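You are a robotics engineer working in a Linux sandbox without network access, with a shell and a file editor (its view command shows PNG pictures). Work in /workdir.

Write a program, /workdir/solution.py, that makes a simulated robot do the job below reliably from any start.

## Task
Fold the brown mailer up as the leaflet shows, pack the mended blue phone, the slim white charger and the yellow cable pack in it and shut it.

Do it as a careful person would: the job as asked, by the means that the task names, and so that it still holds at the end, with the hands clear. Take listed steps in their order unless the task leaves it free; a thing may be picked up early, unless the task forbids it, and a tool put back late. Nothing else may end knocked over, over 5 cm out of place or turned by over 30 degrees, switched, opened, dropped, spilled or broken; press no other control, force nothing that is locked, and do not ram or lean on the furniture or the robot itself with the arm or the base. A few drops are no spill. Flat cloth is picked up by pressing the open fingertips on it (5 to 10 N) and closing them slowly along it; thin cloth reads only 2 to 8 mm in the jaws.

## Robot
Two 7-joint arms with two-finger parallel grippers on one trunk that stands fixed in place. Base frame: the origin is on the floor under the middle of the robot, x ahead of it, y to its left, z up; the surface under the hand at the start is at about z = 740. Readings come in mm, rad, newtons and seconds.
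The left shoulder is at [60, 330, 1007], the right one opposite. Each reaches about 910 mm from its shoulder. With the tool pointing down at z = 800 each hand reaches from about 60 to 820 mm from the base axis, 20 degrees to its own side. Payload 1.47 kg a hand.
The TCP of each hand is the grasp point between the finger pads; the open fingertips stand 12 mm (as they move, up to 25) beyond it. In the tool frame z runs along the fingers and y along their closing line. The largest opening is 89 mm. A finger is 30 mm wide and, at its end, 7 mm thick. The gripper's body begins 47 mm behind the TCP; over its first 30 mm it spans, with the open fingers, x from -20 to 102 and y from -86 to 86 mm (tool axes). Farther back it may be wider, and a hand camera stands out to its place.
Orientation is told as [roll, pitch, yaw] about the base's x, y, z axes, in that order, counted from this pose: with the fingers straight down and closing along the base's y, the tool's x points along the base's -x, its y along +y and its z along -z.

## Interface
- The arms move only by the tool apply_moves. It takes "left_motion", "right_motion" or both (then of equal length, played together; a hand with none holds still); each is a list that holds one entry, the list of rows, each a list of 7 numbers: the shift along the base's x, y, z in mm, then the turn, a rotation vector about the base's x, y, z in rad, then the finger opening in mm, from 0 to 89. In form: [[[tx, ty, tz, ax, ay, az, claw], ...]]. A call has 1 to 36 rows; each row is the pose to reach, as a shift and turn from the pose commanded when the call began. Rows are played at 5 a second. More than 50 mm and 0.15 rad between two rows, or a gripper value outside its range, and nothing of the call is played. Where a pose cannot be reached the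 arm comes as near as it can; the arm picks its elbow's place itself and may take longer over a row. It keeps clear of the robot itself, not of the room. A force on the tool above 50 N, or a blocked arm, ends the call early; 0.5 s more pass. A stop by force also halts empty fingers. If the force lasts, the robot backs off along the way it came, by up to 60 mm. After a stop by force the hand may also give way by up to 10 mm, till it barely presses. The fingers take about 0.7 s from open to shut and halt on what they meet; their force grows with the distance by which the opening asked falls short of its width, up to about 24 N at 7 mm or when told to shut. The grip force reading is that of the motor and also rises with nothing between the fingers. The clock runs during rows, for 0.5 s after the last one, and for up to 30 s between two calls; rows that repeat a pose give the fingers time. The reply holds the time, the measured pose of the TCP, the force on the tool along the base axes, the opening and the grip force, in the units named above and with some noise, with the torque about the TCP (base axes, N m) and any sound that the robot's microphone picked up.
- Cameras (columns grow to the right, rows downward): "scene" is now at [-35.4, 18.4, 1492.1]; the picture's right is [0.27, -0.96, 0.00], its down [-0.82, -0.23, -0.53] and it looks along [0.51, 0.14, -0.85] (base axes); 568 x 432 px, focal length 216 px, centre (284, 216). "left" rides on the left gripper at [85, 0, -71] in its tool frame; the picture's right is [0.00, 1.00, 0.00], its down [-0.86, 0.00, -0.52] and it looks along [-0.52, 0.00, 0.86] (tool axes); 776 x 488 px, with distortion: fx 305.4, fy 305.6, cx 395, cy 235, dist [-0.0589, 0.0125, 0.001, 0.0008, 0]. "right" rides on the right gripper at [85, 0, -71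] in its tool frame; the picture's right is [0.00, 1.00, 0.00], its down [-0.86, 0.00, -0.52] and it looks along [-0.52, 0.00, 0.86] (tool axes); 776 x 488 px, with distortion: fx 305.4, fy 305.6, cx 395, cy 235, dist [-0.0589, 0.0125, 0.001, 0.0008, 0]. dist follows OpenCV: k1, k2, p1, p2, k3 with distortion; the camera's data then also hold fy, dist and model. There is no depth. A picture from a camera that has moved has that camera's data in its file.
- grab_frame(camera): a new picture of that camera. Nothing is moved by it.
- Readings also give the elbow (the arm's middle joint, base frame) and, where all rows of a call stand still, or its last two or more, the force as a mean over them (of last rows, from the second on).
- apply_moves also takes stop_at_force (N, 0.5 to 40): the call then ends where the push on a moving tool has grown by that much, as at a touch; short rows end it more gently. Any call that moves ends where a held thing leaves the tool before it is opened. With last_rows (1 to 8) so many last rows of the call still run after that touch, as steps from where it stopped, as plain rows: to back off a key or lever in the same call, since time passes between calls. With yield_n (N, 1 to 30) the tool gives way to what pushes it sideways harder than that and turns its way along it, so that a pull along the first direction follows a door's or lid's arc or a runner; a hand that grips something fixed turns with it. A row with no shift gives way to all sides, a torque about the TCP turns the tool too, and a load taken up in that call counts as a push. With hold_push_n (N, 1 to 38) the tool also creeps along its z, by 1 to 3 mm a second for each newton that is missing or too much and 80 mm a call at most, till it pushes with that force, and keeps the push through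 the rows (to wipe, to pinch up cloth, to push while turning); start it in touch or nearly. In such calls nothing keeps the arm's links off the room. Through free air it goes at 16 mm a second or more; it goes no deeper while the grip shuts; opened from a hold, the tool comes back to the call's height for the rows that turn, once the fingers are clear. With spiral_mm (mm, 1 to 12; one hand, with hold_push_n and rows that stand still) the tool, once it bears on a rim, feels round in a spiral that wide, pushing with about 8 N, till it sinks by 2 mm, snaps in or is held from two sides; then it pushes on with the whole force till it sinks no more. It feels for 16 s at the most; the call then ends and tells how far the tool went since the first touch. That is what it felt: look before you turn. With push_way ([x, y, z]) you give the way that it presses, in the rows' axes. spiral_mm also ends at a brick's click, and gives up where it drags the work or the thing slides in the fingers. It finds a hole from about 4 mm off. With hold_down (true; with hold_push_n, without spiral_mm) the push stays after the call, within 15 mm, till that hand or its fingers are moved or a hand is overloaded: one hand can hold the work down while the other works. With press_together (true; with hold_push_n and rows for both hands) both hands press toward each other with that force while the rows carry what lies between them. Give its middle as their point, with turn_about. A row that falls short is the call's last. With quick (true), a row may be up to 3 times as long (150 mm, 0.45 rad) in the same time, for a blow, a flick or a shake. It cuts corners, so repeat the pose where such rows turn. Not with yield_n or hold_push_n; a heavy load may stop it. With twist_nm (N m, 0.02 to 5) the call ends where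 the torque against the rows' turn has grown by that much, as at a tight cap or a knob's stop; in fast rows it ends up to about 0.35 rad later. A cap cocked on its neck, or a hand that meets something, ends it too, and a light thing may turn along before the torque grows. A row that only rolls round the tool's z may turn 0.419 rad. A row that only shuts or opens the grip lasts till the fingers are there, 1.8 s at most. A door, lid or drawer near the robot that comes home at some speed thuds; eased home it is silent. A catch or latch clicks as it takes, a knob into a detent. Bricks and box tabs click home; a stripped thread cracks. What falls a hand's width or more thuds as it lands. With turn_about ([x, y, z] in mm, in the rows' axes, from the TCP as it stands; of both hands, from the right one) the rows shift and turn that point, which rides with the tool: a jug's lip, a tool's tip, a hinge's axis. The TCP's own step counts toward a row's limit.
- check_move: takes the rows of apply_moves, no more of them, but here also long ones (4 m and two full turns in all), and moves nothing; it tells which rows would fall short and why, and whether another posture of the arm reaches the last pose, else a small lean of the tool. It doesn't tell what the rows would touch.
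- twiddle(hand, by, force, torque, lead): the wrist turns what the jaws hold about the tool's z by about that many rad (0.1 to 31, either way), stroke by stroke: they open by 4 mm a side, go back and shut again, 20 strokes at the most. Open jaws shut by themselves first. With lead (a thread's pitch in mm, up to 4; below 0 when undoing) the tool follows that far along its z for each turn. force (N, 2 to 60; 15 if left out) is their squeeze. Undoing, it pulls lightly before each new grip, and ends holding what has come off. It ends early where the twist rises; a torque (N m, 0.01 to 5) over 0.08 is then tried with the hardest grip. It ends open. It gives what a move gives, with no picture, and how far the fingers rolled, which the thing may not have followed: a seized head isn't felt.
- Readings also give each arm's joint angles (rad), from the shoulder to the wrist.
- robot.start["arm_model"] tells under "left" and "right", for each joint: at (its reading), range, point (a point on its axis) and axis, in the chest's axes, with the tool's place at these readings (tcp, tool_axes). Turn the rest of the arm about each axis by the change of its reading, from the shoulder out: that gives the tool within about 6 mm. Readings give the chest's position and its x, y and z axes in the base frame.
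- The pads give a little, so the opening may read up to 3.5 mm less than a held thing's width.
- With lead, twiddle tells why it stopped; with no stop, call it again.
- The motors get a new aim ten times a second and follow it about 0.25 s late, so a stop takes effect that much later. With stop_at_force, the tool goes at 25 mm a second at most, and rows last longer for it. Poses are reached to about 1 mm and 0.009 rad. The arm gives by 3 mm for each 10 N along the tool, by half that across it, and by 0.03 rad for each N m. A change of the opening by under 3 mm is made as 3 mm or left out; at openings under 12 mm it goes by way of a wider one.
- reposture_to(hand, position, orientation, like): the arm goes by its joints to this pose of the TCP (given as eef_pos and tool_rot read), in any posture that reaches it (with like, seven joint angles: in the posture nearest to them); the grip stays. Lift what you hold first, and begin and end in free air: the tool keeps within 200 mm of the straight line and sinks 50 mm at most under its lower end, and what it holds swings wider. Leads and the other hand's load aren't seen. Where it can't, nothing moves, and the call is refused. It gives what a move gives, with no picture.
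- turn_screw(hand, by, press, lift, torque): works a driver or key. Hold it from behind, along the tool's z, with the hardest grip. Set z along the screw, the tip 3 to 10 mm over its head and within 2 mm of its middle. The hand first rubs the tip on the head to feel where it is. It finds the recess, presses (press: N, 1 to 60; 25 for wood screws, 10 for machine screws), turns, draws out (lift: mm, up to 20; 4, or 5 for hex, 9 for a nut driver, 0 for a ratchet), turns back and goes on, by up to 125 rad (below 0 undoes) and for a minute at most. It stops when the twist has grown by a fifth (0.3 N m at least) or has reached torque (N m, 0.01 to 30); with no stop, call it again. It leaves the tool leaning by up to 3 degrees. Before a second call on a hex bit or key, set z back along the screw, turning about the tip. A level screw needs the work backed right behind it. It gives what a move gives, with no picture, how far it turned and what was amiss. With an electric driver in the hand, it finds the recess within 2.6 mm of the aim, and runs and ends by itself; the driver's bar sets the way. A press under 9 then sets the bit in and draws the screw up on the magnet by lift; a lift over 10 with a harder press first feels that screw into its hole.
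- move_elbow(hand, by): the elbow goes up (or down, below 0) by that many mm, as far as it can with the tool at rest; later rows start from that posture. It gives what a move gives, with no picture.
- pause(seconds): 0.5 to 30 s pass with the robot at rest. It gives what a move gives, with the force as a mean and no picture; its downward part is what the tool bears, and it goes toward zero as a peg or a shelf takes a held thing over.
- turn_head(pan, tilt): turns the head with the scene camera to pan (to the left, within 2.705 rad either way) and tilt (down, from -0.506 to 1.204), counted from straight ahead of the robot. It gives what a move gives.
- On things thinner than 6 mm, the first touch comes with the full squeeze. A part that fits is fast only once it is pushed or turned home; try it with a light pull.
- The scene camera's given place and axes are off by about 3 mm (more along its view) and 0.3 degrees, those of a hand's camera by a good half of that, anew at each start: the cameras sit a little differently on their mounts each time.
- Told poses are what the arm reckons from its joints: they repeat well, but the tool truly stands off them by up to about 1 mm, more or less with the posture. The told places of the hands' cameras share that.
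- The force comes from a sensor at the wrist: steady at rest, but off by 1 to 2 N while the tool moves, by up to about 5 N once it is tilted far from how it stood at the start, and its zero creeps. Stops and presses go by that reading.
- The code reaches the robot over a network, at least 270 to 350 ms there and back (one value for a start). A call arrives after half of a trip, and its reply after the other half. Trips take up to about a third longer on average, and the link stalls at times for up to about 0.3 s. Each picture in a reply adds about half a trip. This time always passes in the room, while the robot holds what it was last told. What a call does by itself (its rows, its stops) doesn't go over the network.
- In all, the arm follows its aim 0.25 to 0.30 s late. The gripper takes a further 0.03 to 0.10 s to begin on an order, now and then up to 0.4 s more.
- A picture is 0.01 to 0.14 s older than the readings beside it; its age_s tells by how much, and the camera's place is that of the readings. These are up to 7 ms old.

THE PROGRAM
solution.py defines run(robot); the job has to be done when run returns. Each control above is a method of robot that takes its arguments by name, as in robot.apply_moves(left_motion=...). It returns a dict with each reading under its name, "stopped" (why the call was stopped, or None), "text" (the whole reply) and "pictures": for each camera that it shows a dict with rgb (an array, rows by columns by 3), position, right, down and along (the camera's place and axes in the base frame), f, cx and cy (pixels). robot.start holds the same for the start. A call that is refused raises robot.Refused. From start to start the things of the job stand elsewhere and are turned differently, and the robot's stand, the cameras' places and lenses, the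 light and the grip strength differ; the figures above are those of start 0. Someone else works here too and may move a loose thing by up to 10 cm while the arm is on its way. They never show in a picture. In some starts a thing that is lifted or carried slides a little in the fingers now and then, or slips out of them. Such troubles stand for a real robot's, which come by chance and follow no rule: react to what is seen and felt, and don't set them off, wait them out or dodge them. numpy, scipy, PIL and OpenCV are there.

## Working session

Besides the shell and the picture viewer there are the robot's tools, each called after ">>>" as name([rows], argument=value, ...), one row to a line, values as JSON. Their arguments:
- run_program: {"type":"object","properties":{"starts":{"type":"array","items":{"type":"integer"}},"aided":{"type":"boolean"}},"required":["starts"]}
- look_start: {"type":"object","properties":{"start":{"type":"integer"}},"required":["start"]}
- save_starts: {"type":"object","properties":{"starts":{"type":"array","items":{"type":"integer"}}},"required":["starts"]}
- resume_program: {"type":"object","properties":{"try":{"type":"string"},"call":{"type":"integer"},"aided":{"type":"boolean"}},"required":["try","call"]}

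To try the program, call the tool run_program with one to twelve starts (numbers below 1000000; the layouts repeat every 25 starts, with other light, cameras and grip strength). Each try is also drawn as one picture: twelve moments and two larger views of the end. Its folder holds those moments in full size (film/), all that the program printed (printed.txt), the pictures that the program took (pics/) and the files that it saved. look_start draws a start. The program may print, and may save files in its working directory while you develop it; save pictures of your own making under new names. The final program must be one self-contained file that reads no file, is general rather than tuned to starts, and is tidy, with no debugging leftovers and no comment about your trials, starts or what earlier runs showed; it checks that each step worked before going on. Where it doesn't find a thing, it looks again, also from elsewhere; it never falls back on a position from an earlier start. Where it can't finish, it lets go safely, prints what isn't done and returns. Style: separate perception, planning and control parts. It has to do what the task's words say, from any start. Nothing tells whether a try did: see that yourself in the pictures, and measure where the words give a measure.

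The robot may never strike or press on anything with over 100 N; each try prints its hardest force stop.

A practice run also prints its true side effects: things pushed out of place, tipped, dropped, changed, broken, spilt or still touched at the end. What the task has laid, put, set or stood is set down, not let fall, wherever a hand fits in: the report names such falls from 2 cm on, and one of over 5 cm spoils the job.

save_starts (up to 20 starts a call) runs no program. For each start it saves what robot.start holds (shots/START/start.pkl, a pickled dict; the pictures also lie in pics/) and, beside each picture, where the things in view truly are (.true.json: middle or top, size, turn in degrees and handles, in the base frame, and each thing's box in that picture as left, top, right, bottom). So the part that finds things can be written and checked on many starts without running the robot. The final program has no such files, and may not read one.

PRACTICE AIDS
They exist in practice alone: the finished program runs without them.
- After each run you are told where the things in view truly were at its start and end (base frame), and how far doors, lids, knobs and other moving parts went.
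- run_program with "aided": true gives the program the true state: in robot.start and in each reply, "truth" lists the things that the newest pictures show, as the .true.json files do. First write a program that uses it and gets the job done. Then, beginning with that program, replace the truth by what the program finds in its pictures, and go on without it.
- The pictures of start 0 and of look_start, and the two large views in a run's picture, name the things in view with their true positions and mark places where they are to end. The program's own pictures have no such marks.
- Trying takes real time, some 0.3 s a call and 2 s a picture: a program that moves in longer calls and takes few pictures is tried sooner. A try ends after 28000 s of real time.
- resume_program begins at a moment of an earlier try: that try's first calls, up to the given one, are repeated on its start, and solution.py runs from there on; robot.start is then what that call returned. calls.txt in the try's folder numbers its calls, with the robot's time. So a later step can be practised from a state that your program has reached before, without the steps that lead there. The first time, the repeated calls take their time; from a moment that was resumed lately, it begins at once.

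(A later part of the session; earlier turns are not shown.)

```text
truly, parts that move: brown mailer left front ear turns from 90 (shut) to 0 (open) degrees: -0 at the start, -27.8 to 153.9 on the way, 89.5 at the end; brown mailer front wall turns from 90 (shut) to 0 (open) degrees: 0 at the start, 0 to 148.1 on the way, 89.3 at the end; brown mailer left outer wall turns from 90 (shut) to 0 (open) degrees: 0 at the start, 0 to 90.4 on the way, 89.6 at the end; brown mailer left wall top turns from 90 (shut) to 0 (open) degrees: 0 at the start, -0.1 to 99.6 on the way, 82.8 at the end; brown mailer right front ear turns from 90 (shut) to 0 (open) degrees: -0 at the start, -27.8 to 153.4 on the way, 89.5 at the end; brown mailer left inner wall turns from 90 (shut) to 0 (open) degrees: 0 at the start, 0 to 109.7 on the way, 96.5 at the end; brown mailer left back ear turns from 90 (shut) to 0 (open) degrees: 0 at the start, -27.8 to 154.2 on the way, 89.6 at the end; brown mailer back wall turns from 90 (shut) to 0 (open) degrees: -0 at the start, -0 to 148.1 on the way, 90.7 at the end
The mailer is packed and shut.

start 55: the program ran to its end; ended at 1068 s after 415 calls; force stops 0; side effects: none; picture: runs/076_start55/film.png
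truly, at the start (base frame, mm): brown mailer middle [466.0, 295.0, 741.0], turned -116.0 degrees; mended blue phone middle [395.0, -60.0, 754.0], turned 0.0 degrees; brown mailer inside top [470.0, 293.0, 743.0], turned -116.0 degrees; slim white charger middle [490.0, -60.0, 754.0], turned 0.0 degrees; yellow cable pack middle [575.0, -60.0, 754.0], turned -90.0 degrees; small job board middle [495.0, -60.0, 759.0], turned -90.0 degrees; brown mailer right inner wall middle [375.0, 109.0, 741.0], turned to 0.0 degrees (shut 90.0, open 0.0); brown mailer right back ear middle [493.0, 140.0, 741.0], turned to 0.0 degrees (shut 90.0, open 0.0); brown mailer right lid wing middle [583.0, 108.0, 741.0], turned to 0.0 degrees (shut 90.0, open 0.0); brown mailer right wall top middle [391.0, 141.0, 741.0], turned to 0.0 degrees (shut 90.0, open 0.0); brown mailer left outer wall middle [526.0, 417.0, 741.0], turned to 0.0 degrees (shut 90.0, open 0.0); brown mailer left wall top middle [542.0, 449.0, 741.0], turned to 0.0 degrees (shut 90.0, open 0.0); brown mailer right outer wall middle [406.0, 173.0, 741.0], turned to 0.0 degrees (shut 90.0, open 0.0); brown mailer left back ear middle [606.0, 369.0, 741.0], turned to 0.0 degrees (shut 90.0, open 0.0); brown mailer left front ear middle [439.0, 451.0, 741.0], turned to -0.0 degrees (shut 90.0, open 0.0); brown mailer back wall middle [551.0, 254.0, 741.0], turned to -0.0 degrees (shut 90.0, open 0.0)
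truly, at the end (base frame, mm): brown mailer left wall top middle [523.0, 266.0, 807.0], turned to 81.8 degrees (shut 90.0, open 0.0); brown mailer right wall top middle [441.0, 83.0, 807.0], turned to 81.9 degrees (shut 90.0, open 0.0); brown mailer left lid wing middle [520.0, 256.0, 780.0], turned to 95.5 degrees (shut 90.0, open 0.0); brown mailer left outer wall middle [525.0, 269.0, 774.0], turned to 89.6 degrees (shut 90.0, open 0.0); brown mailer left inner wall middle [522.0, 262.0, 775.0], turned to 97.5 degrees (shut 90.0, open 0.0); brown mailer right lid wing middle [446.0, 91.0, 780.0], turned to 93.3 degrees (shut 90.0, open 0.0); brown mailer right outer wall middle [440.0, 80.0, 774.0], turned to 89.6 degrees (shut 90.0, open 0.0); brown mailer right inner wall middle [442.0, 86.0, 775.0], turned to 97.4 degrees (shut 90.0, open 0.0); brown mailer lid middle [483.0, 174.0, 804.0], turned to 91.5 degrees (shut 90.0, open 0.0); brown mailer front wall middle [426.0, 200.0, 774.0], turned to 89.3 degrees (shut 90.0, open 0.0); brown mailer tuck flap middle [429.0, 198.0, 773.0], turned to 88.1 degrees (shut 90.0, open 0.0); small job board middle [495.0, -60.0, 759.0], turned -90.0 degrees; brown mailer back wall middle [538.0, 149.0, 774.0], turned to 90.7 degrees (shut 90.0, open 0.0); mailer leaflet middle [907.0, 381.0, 873.0], turned -91.0 degrees
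truly, parts that move: brown mailer right inner wall turns from 90 (shut) to 0 (open) degrees: 0 at the start, -1.8 to 109.8 on the way, 97.4 at the end; brown mailer right back ear turns from 90 (shut) to 0 (open) degrees: 0 at the start, -28 to 150.3 on the way, 89.6 at the end; brown mailer right lid wing turns from 90 (shut) to 0 (open) degrees: 0 at the start, 0 to 163.1 on the way, 93.3 at the end; brown mailer right wall top turns from 90 (shut) to 0 (open) degrees: 0 at the start, -0.7 to 99.6 on the way, 81.9 at the end; brown mailer left outer wall turns from 90 (shut) to 0 (open) degrees: 0 at the start, 0 to 90.4 on the way, 89.6 at the end; brown mailer left wall top turns from 90 (shut) to 0 (open) degrees: 0 at the start, 0 to 99.3 on the way, 81.8 at the end; brown mailer right outer wall turns from 90 (shut) to 0 (open) degrees: 0 at the start, -0.1 to 90.4 on the way, 89.6 at the end; brown mailer left back ear turns from 90 (shut) to 0 (open) degrees: 0 at the start, -28 to 155.9 on the way, 89.6 at the end
The mailer is packed and shut.

start 56: the program ran to its end; ended at 1042 s after 415 calls; force stops 0; side effects: none; picture: runs/076_start56/film.png
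truly, at the start (base frame, mm): brown mailer middle [475.0, 199.0, 741.0], turned -99.0 degrees; mended blue phone middle [485.0, -162.0, 754.0], turned -15.0 degrees; brown mailer inside top [479.0, 198.0, 743.0], turned -99.0 degrees; slim white charger middle [576.0, -187.0, 754.0], turned -15.0 degrees; yellow cable pack middle [658.0, -210.0, 754.0], turned -105.0 degrees; brown mailer left outer wall middle [496.0, 333.0, 741.0], turned to 0.0 degrees (shut 90.0, open 0.0); brown mailer front wall middle [383.0, 213.0, 741.0], turned to 0.0 degrees (shut 90.0, open 0.0); brown mailer back wall middle [568.0, 184.0, 741.0], turned to -0.0 degrees (shut 90.0, open 0.0); brown mailer left front ear middle [403.0, 339.0, 741.0], turned to -0.0 degrees (shut 90.0, open 0.0); brown mailer left back ear middle [586.0, 310.0, 741.0], turned to 0.0 degrees (shut 90.0, open 0.0); brown mailer left wall top middle [502.0, 369.0, 741.0], turned to 0.0 degrees (shut 90.0, open 0.0); brown mailer left inner wall middle [507.0, 403.0, 741.0], turned to 0.0 degrees (shut 90.0, open 0.0); brown mailer right outer wall middle [454.0, 64.0, 741.0], turned to 0.0 degrees (shut 90.0, open 0.0); brown mailer right front ear middle [364.0, 87.0, 741.0], turned to -0.0 degrees (shut 90.0, open 0.0); brown mailer right back ear middle [547.0, 59.0, 741.0], turned to 0.0 degrees (shut 90.0, open 0.0); brown mailer lid middle [659.0, 170.0, 741.0], turned to -0.0 degrees (shut 90.0, open 0.0)
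truly, at the end (base frame, mm): brown mailer left wall top middle [522.0, 268.0, 807.0], turned to 81.6 degrees (shut 90.0, open 0.0); brown mailer right wall top middle [444.0, 83.0, 807.0], turned to 82.0 degrees (shut 90.0, open 0.0); brown mailer left lid wing middle [519.0, 258.0, 780.0], turned to 94.8 degrees (shut 90.0, open 0.0); brown mailer right lid wing middle [449.0, 92.0, 780.0], turned to 94.7 degrees (shut 90.0, open 0.0); brown mailer left outer wall middle [523.0, 271.0, 774.0], turned to 89.6 degrees (shut 90.0, open 0.0); brown mailer right outer wall middle [443.0, 80.0, 774.0], turned to 89.6 degrees (shut 90.0, open 0.0); brown mailer left inner wall middle [520.0, 265.0, 775.0], turned to 97.7 degrees (shut 90.0, open 0.0); brown mailer right inner wall middle [446.0, 87.0, 775.0], turned to 97.3 degrees (shut 90.0, open 0.0); brown mailer lid middle [484.0, 175.0, 804.0], turned to 91.5 degrees (shut 90.0, open 0.0); brown mailer front wall middle [426.0, 200.0, 774.0], turned to 89.3 degrees (shut 90.0, open 0.0); brown mailer tuck flap middle [429.0, 198.0, 773.0], turned to 88.1 degrees (shut 90.0, open 0.0); brown mailer back wall middle [539.0, 152.0, 774.0], turned to 90.7 degrees (shut 90.0, open 0.0); small job board middle [581.0, -189.0, 759.0], turned -105.0 degrees
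truly, parts that move: brown mailer left outer wall turns from 90 (shut) to 0 (open) degrees: 0 at the start, 0 to 90.4 on the way, 89.6 at the end; brown mailer front wall turns from 90 (shut) to 0 (open) degrees: 0 at the start, 0 to 147.6 on the way, 89.3 at the end; brown mailer back wall turns from 90 (shut) to 0 (open) degrees: -0 at the start, -0 to 148.1 on the way, 90.7 at the end; brown mailer left front ear turns from 90 (shut) to 0 (open) degrees: -0 at the start, -27.1 to 152.7 on the way, 89.5 at the end; brown mailer left back ear turns from 90 (shut) to 0 (open) degrees: 0 at the start, -27.9 to 153.3 on the way, 89.6 at the end; brown mailer left wall top turns from 90 (shut) to 0 (open) degrees: 0 at the start, 0 to 99.1 on the way, 81.6 at the end; brown mailer left inner wall turns from 90 (shut) to 0 (open) degrees: 0 at the start, -0.8 to 110.2 on the way, 97.7 at the end; brown mailer right outer wall turns from 90 (shut) to 0 (open) degrees: 0 at the start, -0.1 to 90.4 on the way, 89.6 at the end
The mailer is packed and shut.

start 57: the program ran to its end; ended at 1061 s after 416 calls; force stops 0; side effects: none; picture: runs/076_start57/film.png
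truly, at the start (base frame, mm): brown mailer middle [461.0, 63.0, 741.0], turned -107.0 degrees; mended blue phone middle [395.0, -260.0, 754.0], turned 0.0 degrees; brown mailer inside top [465.0, 62.0, 743.0], turned -107.0 degrees; slim white charger middle [490.0, -260.0, 754.0], turned 0.0 degrees; yellow cable pack middle [575.0, -260.0, 754.0], turned -90.0 degrees; brown mailer front wall middle [371.0, 90.0, 741.0], turned to 0.0 degrees (shut 90.0, open 0.0); brown mailer left outer wall middle [501.0, 193.0, 741.0], turned to 0.0 degrees (shut 90.0, open 0.0); brown mailer back wall middle [551.0, 35.0, 741.0], turned to -0.0 degrees (shut 90.0, open 0.0); brown mailer left front ear middle [409.0, 212.0, 741.0], turned to -0.0 degrees (shut 90.0, open 0.0); brown mailer left wall top middle [511.0, 227.0, 741.0], turned to 0.0 degrees (shut 90.0, open 0.0); brown mailer left back ear middle [587.0, 158.0, 741.0], turned to 0.0 degrees (shut 90.0, open 0.0); small job board middle [495.0, -260.0, 759.0], turned -90.0 degrees; brown mailer right outer wall middle [421.0, -67.0, 741.0], turned to 0.0 degrees (shut 90.0, open 0.0); brown mailer left inner wall middle [521.0, 261.0, 741.0], turned to 0.0 degrees (shut 90.0, open 0.0); brown mailer right front ear middle [335.0, -32.0, 741.0], turned to -0.0 degrees (shut 90.0, open 0.0); brown mailer right back ear middle [512.0, -86.0, 741.0], turned to 0.0 degrees (shut 90.0, open 0.0)
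truly, at the end (base frame, mm): brown mailer left wall top middle [522.0, 268.0, 807.0], turned to 81.9 degrees (shut 90.0, open 0.0); brown mailer right wall top middle [442.0, 84.0, 807.0], turned to 82.2 degrees (shut 90.0, open 0.0); brown mailer left lid wing middle [519.0, 258.0, 780.0], turned to 93.6 degrees (shut 90.0, open 0.0); brown mailer right lid wing middle [447.0, 92.0, 780.0], turned to 93.3 degrees (shut 90.0, open 0.0); brown mailer left outer wall middle [524.0, 271.0, 774.0], turned to 89.6 degrees (shut 90.0, open 0.0); brown mailer right outer wall middle [441.0, 81.0, 774.0], turned to 89.6 degrees (shut 90.0, open 0.0); brown mailer left inner wall middle [521.0, 264.0, 775.0], turned to 97.4 degrees (shut 90.0, open 0.0); brown mailer right inner wall middle [443.0, 87.0, 775.0], turned to 97.1 degrees (shut 90.0, open 0.0); brown mailer lid middle [483.0, 175.0, 804.0], turned to 91.5 degrees (shut 90.0, open 0.0); brown mailer front wall middle [425.0, 201.0, 774.0], turned to 89.4 degrees (shut 90.0, open 0.0); brown mailer tuck flap middle [428.0, 199.0, 773.0], turned to 88.1 degrees (shut 90.0, open 0.0); brown mailer back wall middle [538.0, 151.0, 774.0], turned to 90.7 degrees (shut 90.0, open 0.0); small job board middle [495.0, -260.0, 759.0], turned -90.0 degrees
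truly, parts that move: brown mailer front wall turns from 90 (shut) to 0 (open) degrees: 0 at the start, 0 to 147.4 on the way, 89.4 at the end; brown mailer left outer wall turns from 90 (shut) to 0 (open) degrees: 0 at the start, 0 to 90.4 on the way, 89.6 at the end; brown mailer back wall turns from 90 (shut) to 0 (open) degrees: -0 at the start, -0 to 148.1 on the way, 90.7 at the end; brown mailer left front ear turns from 90 (shut) to 0 (open) degrees: -0 at the start, -26.5 to 154.4 on the way, 89.5 at the end; brown mailer left wall top turns from 90 (shut) to 0 (open) degrees: 0 at the start, 0 to 99.6 on the way, 81.9 at the end; brown mailer left back ear turns from 90 (shut) to 0 (open) degrees: 0 at the start, -27.8 to 152.9 on the way, 89.6 at the end; brown mailer right outer wall turns from 90 (shut) to 0 (open) degrees: 0 at the start, -0.5 to 90.4 on the way, 89.6 at the end; brown mailer left inner wall turns from 90 (shut) to 0 (open) degrees: 0 at the start, -3 to 109.5 on the way, 97.4 at the end
The mailer is packed and shut.

start 58: the program ran to its end; ended at 1081 s after 416 calls; force stops 0; side effects: none; picture: runs/076_start58/film.png
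truly, at the start (base frame, mm): brown mailer middle [364.0, 95.0, 741.0], turned -71.0 degrees; mended blue phone middle [663.0, -287.0, 754.0], turned -172.0 degrees; brown mailer inside top [367.0, 97.0, 743.0], turned -71.0 degrees; slim white charger middle [569.0, -301.0, 754.0], turned -172.0 degrees; yellow cable pack middle [485.0, -313.0, 754.0], turned 98.0 degrees; brown mailer right outer wall middle [409.0, -33.0, 741.0], turned to 0.0 degrees (shut 90.0, open 0.0); brown mailer back wall middle [453.0, 127.0, 741.0], turned to -0.0 degrees (shut 90.0, open 0.0); brown mailer front wall middle [275.0, 64.0, 741.0], turned to 0.0 degrees (shut 90.0, open 0.0); brown mailer right back ear middle [494.0, 6.0, 741.0], turned to 0.0 degrees (shut 90.0, open 0.0); brown mailer right wall top middle [421.0, -67.0, 741.0], turned to 0.0 degrees (shut 90.0, open 0.0); brown mailer right front ear middle [319.0, -56.0, 741.0], turned to -0.0 degrees (shut 90.0, open 0.0); brown mailer right inner wall middle [433.0, -100.0, 741.0], turned to 0.0 degrees (shut 90.0, open 0.0); small job board middle [564.0, -301.0, 759.0], turned 98.0 degrees; brown mailer left outer wall middle [318.0, 224.0, 741.0], turned to 0.0 degrees (shut 90.0, open 0.0); brown mailer lid middle [540.0, 158.0, 741.0], turned to -0.0 degrees (shut 90.0, open 0.0); brown mailer left back ear middle [409.0, 247.0, 741.0], turned to 0.0 degrees (shut 90.0, open 0.0)
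truly, at the end (base frame, mm): brown mailer right wall top middle [439.0, 84.0, 807.0], turned to 82.1 degrees (shut 90.0, open 0.0); brown mailer left wall top middle [522.0, 266.0, 807.0], turned to 81.8 degrees (shut 90.0, open 0.0); brown mailer right lid wing middle [444.0, 92.0, 780.0], turned to 94.8 degrees (shut 90.0, open 0.0); brown mailer left lid wing middle [518.0, 256.0, 780.0], turned to 94.9 degrees (shut 90.0, open 0.0); brown mailer right outer wall middle [437.0, 81.0, 774.0], turned to 89.6 degrees (shut 90.0, open 0.0); brown mailer left outer wall middle [523.0, 269.0, 774.0], turned to 89.6 degrees (shut 90.0, open 0.0); brown mailer right inner wall middle [440.0, 87.0, 775.0], turned to 97.2 degrees (shut 90.0, open 0.0); brown mailer left inner wall middle [520.0, 262.0, 775.0], turned to 97.5 degrees (shut 90.0, open 0.0); brown mailer lid middle [481.0, 174.0, 804.0], turned to 91.5 degrees (shut 90.0, open 0.0); brown mailer front wall middle [424.0, 200.0, 774.0], turned to 89.3 degrees (shut 90.0, open 0.0); brown mailer tuck flap middle [427.0, 199.0, 773.0], turned to 88.1 degrees (shut 90.0, open 0.0); brown mailer back wall middle [536.0, 149.0, 774.0], turned to 90.7 degrees (shut 90.0, open 0.0); mailer leaflet middle [816.0, 161.0, 873.0], turned -85.0 degrees
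truly, parts that move: brown mailer right outer wall turns from 90 (shut) to 0 (open) degrees: 0 at the start, -0.3 to 90.4 on the way, 89.6 at the end; brown mailer back wall turns from 90 (shut) to 0 (open) degrees: -0 at the start, -0 to 148 on the way, 90.7 at the end; brown mailer front wall turns from 90 (shut) to 0 (open) degrees: 0 at the start, 0 to 148 on the way, 89.3 at the end; brown mailer right back ear turns from 90 (shut) to 0 (open) degrees: 0 at the start, -27.8 to 150.8 on the way, 89.6 at the end; brown mailer right wall top turns from 90 (shut) to 0 (open) degrees: 0 at the start, -0.7 to 99.6 on the way, 82.1 at the end; brown mailer right front ear turns from 90 (shut) to 0 (open) degrees: -0 at the start, -27.8 to 156.3 on the way, 89.5 at the end; brown mailer right inner wall turns from 90 (shut) to 0 (open) degrees: 0 at the start, -2.4 to 108.8 on the way, 97.2 at the end; brown mailer left outer wall turns from 90 (shut) to 0 (open) degrees: 0 at the start, 0 to 90.4 on the way, 89.6 at the end
The mailer is packed and shut.

start 59: the program ran to its end; ended at 1075 s after 417 calls; force stops 0; side effects: none; picture: runs/076_start59/film.png
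truly, at the start (base frame, mm): brown mailer middle [477.0, 114.0, 741.0], turned -106.0 degrees; mended blue phone middle [345.0, -210.0, 754.0], turned 0.0 degrees; brown mailer inside top [480.0, 113.0, 743.0], turned -106.0 degrees; slim white charger middle [440.0, -210.0, 754.0], turned 0.0 degrees; yellow cable pack middle [525.0, -210.0, 754.0], turned -90.0 degrees; brown mailer front wall middle [387.0, 140.0, 741.0], turned to 0.0 degrees (shut 90.0, open 0.0); small job board middle [445.0, -210.0, 759.0], turned -90.0 degrees; brown mailer left front ear middle [423.0, 262.0, 741.0], turned to -0.0 degrees (shut 90.0, open 0.0); brown mailer left outer wall middle [514.0, 245.0, 741.0], turned to 0.0 degrees (shut 90.0, open 0.0); brown mailer left wall top middle [524.0, 279.0, 741.0], turned to 0.0 degrees (shut 90.0, open 0.0); brown mailer right inner wall middle [419.0, -85.0, 741.0], turned to 0.0 degrees (shut 90.0, open 0.0); brown mailer back wall middle [567.0, 88.0, 741.0], turned to -0.0 degrees (shut 90.0, open 0.0); brown mailer left inner wall middle [534.0, 313.0, 741.0], turned to 0.0 degrees (shut 90.0, open 0.0); brown mailer right front ear middle [352.0, 17.0, 741.0], turned to -0.0 degrees (shut 90.0, open 0.0); brown mailer left back ear middle [601.0, 211.0, 741.0], turned to 0.0 degrees (shut 90.0, open 0.0); brown mailer right outer wall middle [439.0, -17.0, 741.0], turned to 0.0 degrees (shut 90.0, open 0.0)
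truly, at the end (base frame, mm): brown mailer left wall top middle [521.0, 267.0, 807.0], turned to 83.0 degrees (shut 90.0, open 0.0); brown mailer right wall top middle [440.0, 84.0, 807.0], turned to 81.8 degrees (shut 90.0, open 0.0); brown mailer left lid wing middle [518.0, 258.0, 780.0], turned to 95.0 degrees (shut 90.0, open 0.0); brown mailer right lid wing middle [445.0, 93.0, 780.0], turned to 93.6 degrees (shut 90.0, open 0.0); brown mailer left outer wall middle [523.0, 271.0, 774.0], turned to 89.6 degrees (shut 90.0, open 0.0); brown mailer left inner wall middle [520.0, 264.0, 775.0], turned to 96.4 degrees (shut 90.0, open 0.0); brown mailer right outer wall middle [439.0, 81.0, 774.0], turned to 89.6 degrees (shut 90.0, open 0.0); brown mailer right inner wall middle [442.0, 88.0, 775.0], turned to 97.5 degrees (shut 90.0, open 0.0); brown mailer lid middle [481.0, 176.0, 804.0], turned to 91.5 degrees (shut 90.0, open 0.0); brown mailer front wall middle [424.0, 201.0, 774.0], turned to 89.3 degrees (shut 90.0, open 0.0); brown mailer tuck flap middle [427.0, 200.0, 773.0], turned to 88.1 degrees (shut 90.0, open 0.0); brown mailer back wall middle [537.0, 151.0, 774.0], turned to 90.7 degrees (shut 90.0, open 0.0); small job board middle [445.0, -210.0, 759.0], turned -90.0 degrees; mailer leaflet middle [879.0, 186.0, 873.0], turned -84.0 degrees
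truly, parts that move: brown mailer front wall turns from 90 (shut) to 0 (open) degrees: 0 at the start, 0 to 148.1 on the way, 89.3 at the end; brown mailer left front ear turns from 90 (shut) to 0 (open) degrees: -0 at the start, -27.8 to 154.9 on the way, 89.5 at the end; brown mailer left outer wall turns from 90 (shut) to 0 (open) degrees: 0 at the start, 0 to 90.4 on the way, 89.6 at the end; brown mailer left wall top turns from 90 (shut) to 0 (open) degrees: 0 at the start, 0 to 99.6 on the way, 83 at the end; brown mailer right inner wall turns from 90 (shut) to 0 (open) degrees: 0 at the start, 0 to 109.4 on the way, 97.5 at the end; brown mailer back wall turns from 90 (shut) to 0 (open) degrees: -0 at the start, -0 to 148.1 on the way, 90.7 at the end; brown mailer left inner wall turns from 90 (shut) to 0 (open) degrees: 0 at the start, 0 to 109.1 on the way, 96.4 at the end; brown mailer right front ear turns from 90 (shut) to 0 (open) degrees: -0 at the start, -27.8 to 156.5 on the way, 89.5 at the end
The mailer is packed and shut.

start 60: the program ran to its end; ended at 1049 s after 418 calls; force stops 0; side effects: none; picture: runs/076_start60/film.png
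truly, at the start (base frame, mm): brown mailer middle [452.0, 147.0, 741.0], turned -64.0 degrees; mended blue phone middle [468.0, -208.0, 754.0], turned -14.0 degrees; brown mailer inside top [456.0, 149.0, 743.0], turned -64.0 degrees; slim white charger middle [559.0, -231.0, 754.0], turned -14.0 degrees; yellow cable pack middle [642.0, -253.0, 754.0], turned -104.0 degrees; brown mailer front wall middle [368.0, 106.0, 741.0], turned to 0.0 degrees (shut 90.0, open 0.0); brown mailer back wall middle [537.0, 188.0, 741.0], turned to -0.0 degrees (shut 90.0, open 0.0); brown mailer left outer wall middle [392.0, 269.0, 741.0], turned to 0.0 degrees (shut 90.0, open 0.0); brown mailer left front ear middle [313.0, 221.0, 741.0], turned to -0.0 degrees (shut 90.0, open 0.0); brown mailer left back ear middle [479.0, 302.0, 741.0], turned to 0.0 degrees (shut 90.0, open 0.0); brown mailer left wall top middle [377.0, 302.0, 741.0], turned to 0.0 degrees (shut 90.0, open 0.0); brown mailer right outer wall middle [512.0, 25.0, 741.0], turned to 0.0 degrees (shut 90.0, open 0.0); brown mailer right front ear middle [424.0, -8.0, 741.0], turned to -0.0 degrees (shut 90.0, open 0.0); brown mailer right back ear middle [591.0, 73.0, 741.0], turned to 0.0 degrees (shut 90.0, open 0.0); brown mailer left inner wall middle [361.0, 333.0, 741.0], turned to 0.0 degrees (shut 90.0, open 0.0); brown mailer right wall top middle [527.0, -7.0, 741.0], turned to 0.0 degrees (shut 90.0, open 0.0)
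truly, at the end (base frame, mm): brown mailer right wall top middle [439.0, 86.0, 807.0], turned to 82.6 degrees (shut 90.0, open 0.0); brown mailer left wall top middle [521.0, 269.0, 807.0], turned to 81.9 degrees (shut 90.0, open 0.0); brown mailer right lid wing middle [444.0, 94.0, 780.0], turned to 93.6 degrees (shut 90.0, open 0.0); brown mailer right outer wall middle [438.0, 83.0, 774.0], turned to 89.6 degrees (shut 90.0, open 0.0); brown mailer left lid wing middle [517.0, 259.0, 780.0], turned to 94.4 degrees (shut 90.0, open 0.0); brown mailer right inner wall middle [441.0, 89.0, 775.0], turned to 96.8 degrees (shut 90.0, open 0.0); brown mailer left outer wall middle [522.0, 272.0, 774.0], turned to 89.6 degrees (shut 90.0, open 0.0); brown mailer left inner wall middle [519.0, 265.0, 775.0], turned to 97.4 degrees (shut 90.0, open 0.0); brown mailer lid middle [481.0, 177.0, 804.0], turned to 91.5 degrees (shut 90.0, open 0.0); brown mailer front wall middle [423.0, 202.0, 774.0], turned to 89.3 degrees (shut 90.0, open 0.0); brown mailer tuck flap middle [426.0, 201.0, 773.0], turned to 88.1 degrees (shut 90.0, open 0.0); brown mailer back wall middle [536.0, 152.0, 774.0], turned to 90.7 degrees (shut 90.0, open 0.0); small job board middle [564.0, -233.0, 759.0], turned -104.0 degrees
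truly, parts that move: brown mailer front wall turns from 90 (shut) to 0 (open) degrees: 0 at the start, 0 to 148.2 on the way, 89.3 at the end; brown mailer back wall turns from 90 (shut) to 0 (open) degrees: -0 at the start, -0 to 148 on the way, 90.7 at the end; brown mailer left outer wall turns from 90 (shut) to 0 (open) degrees: 0 at the start, 0 to 90.4 on the way, 89.6 at the end; brown mailer left front ear turns from 90 (shut) to 0 (open) degrees: -0 at the start, -27.8 to 153.5 on the way, 89.5 at the end; brown mailer left back ear turns from 90 (shut) to 0 (open) degrees: 0 at the start, -27.8 to 153.8 on the way, 89.5 at the end; brown mailer left wall top turns from 90 (shut) to 0 (open) degrees: 0 at the start, -0.3 to 98.7 on the way, 81.9 at the end; brown mailer right outer wall turns from 90 (shut) to 0 (open) degrees: 0 at the start, -0.2 to 90.4 on the way, 89.6 at the end; brown mailer right front ear turns from 90 (shut) to 0 (open) degrees: -0 at the start, -27.8 to 158.2 on the way, 89.5 at the end
The mailer is packed and shut.

start 61: the program ran to its end; ended at 1063 s after 419 calls; force stops 0; side effects: none; picture: runs/076_start61/film.png
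truly, at the start (base frame, mm): brown mailer middle [403.0, 263.0, 741.0], turned -85.0 degrees; mended blue phone middle [346.0, -79.0, 754.0], turned 11.0 degrees; brown mailer inside top [407.0, 263.0, 743.0], turned -85.0 degrees; slim white charger middle [439.0, -62.0, 754.0], turned 11.0 degrees; yellow cable pack middle [523.0, -46.0, 754.0], turned -79.0 degrees; small job board middle [444.0, -61.0, 759.0], turned -79.0 degrees; brown mailer right inner wall middle [420.0, 56.0, 741.0], turned to 0.0 degrees (shut 90.0, open 0.0); brown mailer left outer wall middle [391.0, 398.0, 741.0], turned to 0.0 degrees (shut 90.0, open 0.0); brown mailer right wall top middle [417.0, 91.0, 741.0], turned to 0.0 degrees (shut 90.0, open 0.0); brown mailer left wall top middle [388.0, 434.0, 741.0], turned to 0.0 degrees (shut 90.0, open 0.0); brown mailer left back ear middle [485.0, 397.0, 741.0], turned to 0.0 degrees (shut 90.0, open 0.0); brown mailer back wall middle [497.0, 270.0, 741.0], turned to -0.0 degrees (shut 90.0, open 0.0); brown mailer left front ear middle [300.0, 382.0, 741.0], turned to -0.0 degrees (shut 90.0, open 0.0); brown mailer front wall middle [309.0, 255.0, 741.0], turned to 0.0 degrees (shut 90.0, open 0.0); brown mailer right outer wall middle [414.0, 127.0, 741.0], turned to 0.0 degrees (shut 90.0, open 0.0); brown mailer left inner wall middle [386.0, 469.0, 741.0], turned to 0.0 degrees (shut 90.0, open 0.0)
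truly, at the end (base frame, mm): brown mailer left wall top middle [523.0, 267.0, 807.0], turned to 83.5 degrees (shut 90.0, open 0.0); brown mailer right wall top middle [441.0, 84.0, 807.0], turned to 83.2 degrees (shut 90.0, open 0.0); brown mailer left lid wing middle [520.0, 257.0, 780.0], turned to 95.3 degrees (shut 90.0, open 0.0); brown mailer right lid wing middle [446.0, 93.0, 780.0], turned to 94.2 degrees (shut 90.0, open 0.0); brown mailer left outer wall middle [525.0, 270.0, 774.0], turned to 89.6 degrees (shut 90.0, open 0.0); brown mailer right outer wall middle [439.0, 81.0, 774.0], turned to 89.6 degrees (shut 90.0, open 0.0); brown mailer left inner wall middle [522.0, 263.0, 775.0], turned to 95.8 degrees (shut 90.0, open 0.0); brown mailer right inner wall middle [442.0, 88.0, 775.0], turned to 96.1 degrees (shut 90.0, open 0.0); brown mailer lid middle [483.0, 175.0, 804.0], turned to 91.5 degrees (shut 90.0, open 0.0); small job board middle [444.0, -61.0, 759.0], turned -79.0 degrees; brown mailer front wall middle [426.0, 201.0, 774.0], turned to 89.3 degrees (shut 90.0, open 0.0); brown mailer tuck flap middle [429.0, 200.0, 773.0], turned to 88.1 degrees (shut 90.0, open 0.0); brown mailer back wall middle [538.0, 150.0, 774.0], turned to 90.7 degrees (shut 90.0, open 0.0); mailer leaflet middle [821.0, 270.0, 873.0], turned -77.0 degrees
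truly, parts that move: brown mailer right inner wall turns from 90 (shut) to 0 (open) degrees: 0 at the start, -1.8 to 108.9 on the way, 96.1 at the end; brown mailer left outer wall turns from 90 (shut) to 0 (open) degrees: 0 at the start, 0 to 90.4 on the way, 89.6 at the end; brown mailer right wall top turns from 90 (shut) to 0 (open) degrees: 0 at the start, -0.8 to 98.7 on the way, 83.2 at the end; brown mailer left wall top turns from 90 (shut) to 0 (open) degrees: 0 at the start, 0 to 98.4 on the way, 83.5 at the end; brown mailer left back ear turns from 90 (shut) to 0 (open) degrees: 0 at the start, -27.8 to 153.1 on the way, 89.6 at the end; brown mailer back wall turns from 90 (shut) to 0 (open) degrees: -0 at the start, -0 to 148.1 on the way, 90.7 at the end; brown mailer left front ear turns from 90 (shut) to 0 (open) degrees: -0 at the start, -27.8 to 153 on the way, 89.5 at the end; brown mailer front wall turns from 90 (shut) to 0 (open) degrees: 0 at the start, 0 to 148 on the way, 89.3 at the end
The mailer is packed and shut.

start 62: the program ran to its end; ended at 1045 s after 417 calls; force stops 0; side effects: none; picture: runs/076_start62/film.png
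truly, at the start (base frame, mm): brown mailer middle [358.0, 142.0, 741.0], turned -96.0 degrees; mended blue phone middle [342.0, -197.0, 754.0], turned -2.0 degrees; brown mailer inside top [362.0, 141.0, 743.0], turned -96.0 degrees; slim white charger middle [437.0, -201.0, 754.0], turned -2.0 degrees; yellow cable pack middle [522.0, -204.0, 754.0], turned -92.0 degrees; brown mailer back wall middle [451.0, 131.0, 741.0], turned to -0.0 degrees (shut 90.0, open 0.0); brown mailer lid middle [543.0, 121.0, 741.0], turned to -0.0 degrees (shut 90.0, open 0.0); small job board middle [442.0, -201.0, 759.0], turned -92.0 degrees; brown mailer right back ear middle [435.0, 5.0, 741.0], turned to 0.0 degrees (shut 90.0, open 0.0); brown mailer right lid wing middle [531.0, 5.0, 741.0], turned to 0.0 degrees (shut 90.0, open 0.0); brown mailer right outer wall middle [342.0, 7.0, 741.0], turned to 0.0 degrees (shut 90.0, open 0.0); brown mailer left back ear middle [464.0, 258.0, 741.0], turned to 0.0 degrees (shut 90.0, open 0.0); brown mailer left lid wing middle [557.0, 236.0, 741.0], turned to 0.0 degrees (shut 90.0, open 0.0); brown mailer right wall top middle [338.0, -29.0, 741.0], turned to 0.0 degrees (shut 90.0, open 0.0); brown mailer tuck flap middle [631.0, 111.0, 741.0], turned to -0.0 degrees (shut 90.0, open 0.0); brown mailer left outer wall middle [373.0, 277.0, 741.0], turned to 0.0 degrees (shut 90.0, open 0.0)
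truly, at the end (base frame, mm): brown mailer left wall top middle [523.0, 267.0, 807.0], turned to 82.7 degrees (shut 90.0, open 0.0); brown mailer right wall top middle [439.0, 85.0, 807.0], turned to 82.4 degrees (shut 90.0, open 0.0); brown mailer left lid wing middle [519.0, 257.0, 780.0], turned to 94.4 degrees (shut 90.0, open 0.0); brown mailer right lid wing middle [444.0, 94.0, 780.0], turned to 94.6 degrees (shut 90.0, open 0.0); brown mailer left outer wall middle [524.0, 270.0, 774.0], turned to 89.6 degrees (shut 90.0, open 0.0); brown mailer right outer wall middle [437.0, 82.0, 774.0], turned to 89.6 degrees (shut 90.0, open 0.0); brown mailer left inner wall middle [521.0, 263.0, 775.0], turned to 96.6 degrees (shut 90.0, open 0.0); brown mailer right inner wall middle [440.0, 88.0, 775.0], turned to 96.9 degrees (shut 90.0, open 0.0); brown mailer lid middle [482.0, 175.0, 804.0], turned to 91.5 degrees (shut 90.0, open 0.0); brown mailer front wall middle [425.0, 202.0, 774.0], turned to 89.3 degrees (shut 90.0, open 0.0); brown mailer tuck flap middle [428.0, 200.0, 773.0], turned to 88.1 degrees (shut 90.0, open 0.0); brown mailer back wall middle [536.0, 150.0, 774.0], turned to 90.7 degrees (shut 90.0, open 0.0); small job board middle [442.0, -201.0, 759.0], turned -92.0 degrees; mailer leaflet middle [839.0, 146.0, 873.0], turned -104.0 degrees
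truly, parts that move: brown mailer back wall turns from 90 (shut) to 0 (open) degrees: -0 at the start, -0 to 147.1 on the way, 90.7 at the end; brown mailer lid turns from 90 (shut) to 0 (open) degrees: -0 at the start, -3.6 to 91.5 on the way, 91.5 at the end; brown mailer right back ear turns from 90 (shut) to 0 (open) degrees: 0 at the start, -26.2 to 153.3 on the way, 89.6 at the end; brown mailer right lid wing turns from 90 (shut) to 0 (open) degrees: 0 at the start, 0 to 164.7 on the way, 94.6 at the end; brown mailer right outer wall turns from 90 (shut) to 0 (open) degrees: 0 at the start, -0.4 to 90.4 on the way, 89.6 at the end; brown mailer left back ear turns from 90 (shut) to 0 (open) degrees: 0 at the start, -26.2 to 154.2 on the way, 89.6 at the end; brown mailer left lid wing turns from 90 (shut) to 0 (open) degrees: 0 at the start, 0 to 164.5 on the way, 94.4 at the end; brown mailer right wall top turns from 90 (shut) to 0 (open) degrees: 0 at the start, -0.7 to 99.3 on the way, 82.4 at the end
The mailer is packed and shut.

start 63: the program ran to its end; ended at 1092 s after 416 calls; force stops 0; side effects: none; picture: runs/076_start63/film.png
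truly, at the start (base frame, mm): brown mailer middle [380.0, 162.0, 741.0], turned -122.0 degrees; mended blue phone middle [502.0, -233.0, 754.0], turned 173.0 degrees; brown mailer inside top [384.0, 160.0, 743.0], turned -122.0 degrees; slim white charger middle [408.0, -221.0, 754.0], turned 173.0 degrees; yellow cable pack middle [323.0, -210.0, 754.0], turned 83.0 degrees; brown mailer back wall middle [460.0, 112.0, 741.0], turned to -0.0 degrees (shut 90.0, open 0.0); brown mailer left outer wall middle [452.0, 278.0, 741.0], turned to 0.0 degrees (shut 90.0, open 0.0); brown mailer left back ear middle [526.0, 221.0, 741.0], turned to 0.0 degrees (shut 90.0, open 0.0); small job board middle [403.0, -220.0, 759.0], turned 83.0 degrees; brown mailer front wall middle [301.0, 212.0, 741.0], turned to 0.0 degrees (shut 90.0, open 0.0); brown mailer left wall top middle [471.0, 308.0, 741.0], turned to 0.0 degrees (shut 90.0, open 0.0); brown mailer lid middle [539.0, 64.0, 741.0], turned to -0.0 degrees (shut 90.0, open 0.0); brown mailer left front ear middle [369.0, 319.0, 741.0], turned to -0.0 degrees (shut 90.0, open 0.0); brown mailer right back ear middle [392.0, 5.0, 741.0], turned to 0.0 degrees (shut 90.0, open 0.0); brown mailer left lid wing middle [601.0, 162.0, 741.0], turned to 0.0 degrees (shut 90.0, open 0.0); brown mailer right outer wall middle [309.0, 47.0, 741.0], turned to 0.0 degrees (shut 90.0, open 0.0)
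truly, at the end (base frame, mm): brown mailer right wall top middle [443.0, 84.0, 807.0], turned to 81.9 degrees (shut 90.0, open 0.0); brown mailer left wall top middle [524.0, 267.0, 807.0], turned to 82.4 degrees (shut 90.0, open 0.0); brown mailer right lid wing middle [448.0, 92.0, 780.0], turned to 94.0 degrees (shut 90.0, open 0.0); brown mailer left lid wing middle [521.0, 257.0, 780.0], turned to 94.5 degrees (shut 90.0, open 0.0); brown mailer right outer wall middle [441.0, 81.0, 774.0], turned to 89.6 degrees (shut 90.0, open 0.0); brown mailer left outer wall middle [525.0, 270.0, 774.0], turned to 89.6 degrees (shut 90.0, open 0.0); brown mailer right inner wall middle [444.0, 87.0, 775.0], turned to 97.4 degrees (shut 90.0, open 0.0); brown mailer left inner wall middle [522.0, 263.0, 775.0], turned to 96.9 degrees (shut 90.0, open 0.0); brown mailer lid middle [484.0, 175.0, 804.0], turned to 91.5 degrees (shut 90.0, open 0.0); brown mailer front wall middle [427.0, 200.0, 774.0], turned to 89.3 degrees (shut 90.0, open 0.0); brown mailer tuck flap middle [430.0, 199.0, 773.0], turned to 88.1 degrees (shut 90.0, open 0.0); brown mailer back wall middle [539.0, 150.0, 774.0], turned to 90.7 degrees (shut 90.0, open 0.0); small job board middle [403.0, -220.0, 759.0], turned 83.0 degrees
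truly, parts that move: brown mailer back wall turns from 90 (shut) to 0 (open) degrees: -0 at the start, -0 to 148 on the way, 90.7 at the end; brown mailer left outer wall turns from 90 (shut) to 0 (open) degrees: 0 at the start, 0 to 90.4 on the way, 89.6 at the end; brown mailer left back ear turns from 90 (shut) to 0 (open) degrees: 0 at the start, -27.8 to 151.5 on the way, 89.6 at the end; brown mailer front wall turns from 90 (shut) to 0 (open) degrees: 0 at the start, 0 to 147.6 on the way, 89.3 at the end; brown mailer left wall top turns from 90 (shut) to 0 (open) degrees: 0 at the start, 0 to 99.2 on the way, 82.4 at the end; brown mailer lid turns from 90 (shut) to 0 (open) degrees: -0 at the start, -3.4 to 91.5 on the way, 91.5 at the end; brown mailer left front ear turns from 90 (shut) to 0 (open) degrees: -0 at the start, -27.1 to 153.6 on the way, 89.5 at the end; brown mailer right back ear turns from 90 (shut) to 0 (open) degrees: 0 at the start, -27.8 to 152.1 on the way, 89.6 at the end
The mailer is packed and shut.
```

```bash
cd /workdir && md5sum solution.py /tmp/final_b.py && ls runs | tail -30 && ls runs/076_start52 runs/076_start52/pics runs/076_start52/film
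```

```text
4dcd11b91a32e288e9bc630150f2058e  solution.py
4dcd11b91a32e288e9bc630150f2058e  /tmp/final_b.py
073_start51
074_start15
074_start27
074_start43
074_start47
074_start49
075_start13
075_start14
075_start2
075_start27
075_start29
075_start3
075_start30
075_start4
075_start5
075_start6
075_start7
075_start9
076_start52
076_start53
076_start54
076_start55
076_start56
076_start57
076_start58
076_start59
076_start60
076_start61
076_start62
076_start63
runs/076_start52:
calls.txt
film
film.png
pics
printed.txt
solution.py

runs/076_start52/film:
00_0s.png
01_39s.png
02_90s.png
03_130s.png
04_185s.png
05_261s.png
06_415s.png
07_581s.png
08_725s.png
09_851s.png
10_1054s.png
11_1128s.png

runs/076_start52/pics:
000_left.json
000_left.png
000_right.json
000_right.png
000_scene.json
000_scene.png
004_left.json
004_left.png
008_right.json
008_right.png
011_right.json
011_right.png
014_right.json
014_right.png
016_left.json
016_left.png
021_left.json
021_left.png
026_left.json
026_left.png
031_left.json
031_left.png
061_left.json
061_left.png
067_left.json
067_left.png
071_left.json
071_left.png
076_left.json
076_left.png
087_left.json
087_left.png
092_left.json
092_left.png
097_right.json
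097_right.png
105_left.json
105_left.png
106_left.json
106_left.png
111_left.json
111_left.png
116_left.json
116_left.png
137_left.json
137_left.png
141_left.json
141_left.png
145_left.json
145_left.png
149_left.json
149_left.png
158_left.json
158_left.png
159_left.json
159_left.png
172_left.json
172_left.png
177_right.json
177_right.png
181_right.json
181_right.png
185_right.json
185_right.png
198_right.json
198_right.png
199_right.json
199_right.png
206_right.json
206_right.png
244_right.json
244_right.png
249_left.json
249_left.png
252_left.json
252_left.png
261_left.json
261_left.png
262_left.json
262_left.png
266_left.json
266_left.png
270_left.json
270_left.png
271_left.json
271_left.png
309_left.json
309_left.png
316_left.json
316_left.png
320_right.json
320_right.png
322_right.json
322_right.png
324_right.json
324_right.png
333_left.json
333_left.png
339_right.json
339_right.png
341_left.json
341_left.png
345_right.json
345_right.png
348_right.json
348_right.png
350_right.json
350_right.png
353_left.json
353_left.png
357_right.json
357_right.png
359_right.json
359_right.png
361_right.json
361_right.png
370_left.json
370_left.png
376_right.json
376_right.png
378_left.json
378_left.png
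382_right.json
382_right.png
384_right.json
384_right.png
386_right.json
386_right.png
394_left.json
394_left.png
400_right.json
400_right.png
404_right.json
404_right.png
408_right.json
408_right.png
413_right.json
413_right.png
424_left.json
424_left.png
425_left.json
425_left.png
428_left.json
428_left.png
432_left.json
432_left.png
444_right.json
444_right.png
447_left.json
447_left.png
450_left.json
450_left.png
454_left.json
454_left.png
465_left.json
465_left.png
466_left.json
466_left.png
484_left.json
484_left.png
485_right.json
485_right.png
486_scene.json
486_scene.png
```

```bash
cd /workdir && for s in 52 53 54 55 56 57 58 59 60 61 62 63; do echo "== $s"; cat runs/076_start$s/printed.txt; ls runs/076_start$s/film | tr '\n' ' '; echo; done; grep -n "def run" -A70 solution.py | head -120
```

```text
== 52
Could not pack the cable pack: the cable pack has moved
The mailer is packed and shut.
00_0s.png 01_39s.png 02_90s.png 03_130s.png 04_185s.png 05_261s.png 06_415s.png 07_581s.png 08_725s.png 09_851s.png 10_1054s.png 11_1128s.png 
== 53
Could not pack the charger: the item slipped out of the fingers
The mailer is packed and shut.
00_0s.png 01_41s.png 02_81s.png 03_139s.png 04_200s.png 05_280s.png 06_387s.png 07_537s.png 08_704s.png 09_874s.png 10_1021s.png 11_1103s.png 
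== 54
The mailer is packed and shut.
00_0s.png 01_46s.png 02_84s.png 03_127s.png 04_182s.png 05_257s.png 06_406s.png 07_564s.png 08_747s.png 09_877s.png 10_1030s.png 11_1087s.png 
== 55
The mailer is packed and shut.
00_0s.png 01_36s.png 02_78s.png 03_134s.png 04_188s.png 05_272s.png 06_382s.png 07_531s.png 08_697s.png 09_862s.png 10_1010s.png 11_1068s.png 
== 56
The mailer is packed and shut.
00_0s.png 01_37s.png 02_78s.png 03_132s.png 04_188s.png 05_266s.png 06_372s.png 07_519s.png 08_680s.png 09_838s.png 10_980s.png 11_1042s.png 
== 57
The mailer is packed and shut.
00_0s.png 01_40s.png 02_77s.png 03_119s.png 04_171s.png 05_241s.png 06_378s.png 07_531s.png 08_698s.png 09_816s.png 10_960s.png 11_1061s.png 
== 58
The mailer is packed and shut.
00_0s.png 01_38s.png 02_77s.png 03_133s.png 04_190s.png 05_270s.png 06_383s.png 07_534s.png 08_707s.png 09_870s.png 10_1020s.png 11_1081s.png 
== 59
The mailer is packed and shut.
00_0s.png 01_38s.png 02_77s.png 03_134s.png 04_191s.png 05_269s.png 06_381s.png 07_532s.png 08_698s.png 09_865s.png 10_1013s.png 11_1075s.png 
== 60
The mailer is packed and shut.
00_0s.png 01_39s.png 02_80s.png 03_125s.png 04_178s.png 05_251s.png 06_393s.png 07_547s.png 08_721s.png 09_844s.png 10_988s.png 11_1049s.png 
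== 61
The mailer is packed and shut.
00_0s.png 01_46s.png 02_82s.png 03_126s.png 04_179s.png 05_253s.png 06_397s.png 07_552s.png 08_720s.png 09_842s.png 10_988s.png 11_1063s.png 
== 62
The mailer is packed and shut.
00_0s.png 01_47s.png 02_83s.png 03_128s.png 04_187s.png 05_266s.png 06_332s.png 07_461s.png 08_649s.png 09_803s.png 10_946s.png 11_1045s.png 
== 63
The mailer is packed and shut.
00_0s.png 01_38s.png 02_78s.png 03_121s.png 04_182s.png 05_261s.png 06_407s.png 07_569s.png 08_746s.png 09_876s.png 10_1027s.png 11_1092s.png 
1142:    def run(self):
1143-        steps = list(self.steps())
1144-        for index, (name, action) in enumerate(steps):
1145-            if not self.attempt(name, action):
1146-                self.give_up()
1147-                print('Not done:', ', '.join(name for name, _ in steps[index:]))
1148-                return
1149-        print('The mailer is packed and shut.')
1150-
1151-    def attempt(self, name, action):
1152-        for _ in range(TRIES):
1153-            try:
1154-                action()
1155-                return True
1156-            except (Trouble, self.robot.Refused) as trouble:
1157-                print(f'Could not {name}: {trouble}')
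1158-                self.back_off()
1159-        return False
1160-
1161-    # ---- coming and going
1162-
1163-    def lookout(self, side, **spot):
1164-        """Once the mailer has all its walls, the camera looks at it more from the side, between open fingers."""
1165-        yaw = 270 if side == LEFT else 90 if self.hands.reading(side, 'joint angles')[6] > 0.8 else 0
1166-        if self.box['left wall'] < 80:
1167-            return self.plan.lookout(self.hands.arms[side], yaw, **spot)._replace(gap=None)
1168-        return self.plan.lookout(self.hands.arms[side], 270 if side == LEFT else 90, lean=20, **spot)._replace(gap=89.0)
1169-
1170-    def rise(self, side, **spot):
1171-        """Take a hand to the place of its lookout, as it is turned."""
1172-        lookout = self.lookout(side, **spot)
1173-        if length(lookout.p - self.hands.aims[side].p) > 12:
1174-            self.hands.go_freely(side, lookout.p)
1175-        return lookout
1176-
1177-    def to_lookout(self, side, **spot):
1178-        hands, lookout = self.hands, self.rise(side, **spot)
1179-        tilt, roll = np.split(rotvec(lookout.R.T @ hands.aims[side].R), [2])
1180-        if length(tilt) > 0.2 or length(roll) > 0.4:
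1181-            hands.reposture(side, lookout)
1182-        if lookout.gap and hands.aims[side].gap < lookout.gap - 5:
1183-            hands.set_gap(side, lookout.gap)
1184-
1185-    def enter(self, side, way, work=(), by_joints=False):
1186-        """Turn a hand at its lookout, with its arm ready for the work, and take it down a way."""
1187-        above = Aim(self.rise(side).p, way[0].R)
1188-        self.hands.reposture(side, way[0] if by_joints else above, [*way, *work])
1189-        self.hands.move(side, way)
1190-
1191-    def hold(self, hold, fold=None):
1192-        """Pin the mailer down with one hand, while the other one's camera sees that it is where it was."""
1193-        hands, watcher = self.hands, -hold.side
1194-        if hold != self.holding or hands.force(hold.side)[2] < 0.6 * hold.force:
1195-            self.release()
1196-            self.observe(watcher, fold)
1197-            way, touch = self.plan.hold(hold)
1198-            self.enter(hold.side, way, [touch], hold.by_joints)
1199-            self.confirm(watcher)
1200-            hands.pin(hold.side, touch, hold.force)
1201-            self.holding = hold
1202-        self.confirm(watcher, fold)
1203-
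1204-    def release(self):
1205-        if self.holding:
1206-            hold, self.holding = self.holding, None
1207-            self.hands.unpin(hold.side)
1208-            self.hands.move(hold.side, self.plan.hold(hold)[0][::-1])
1209-            if hold.by_joints:
1210-                self.hands.reposture(hold.side, self.plan.lookout(self.hands.arms[hold.side], 0))
1211-            self.rise(hold.side)
1212-
--
1632:def run(robot):
1633-    Job(robot).run()
```

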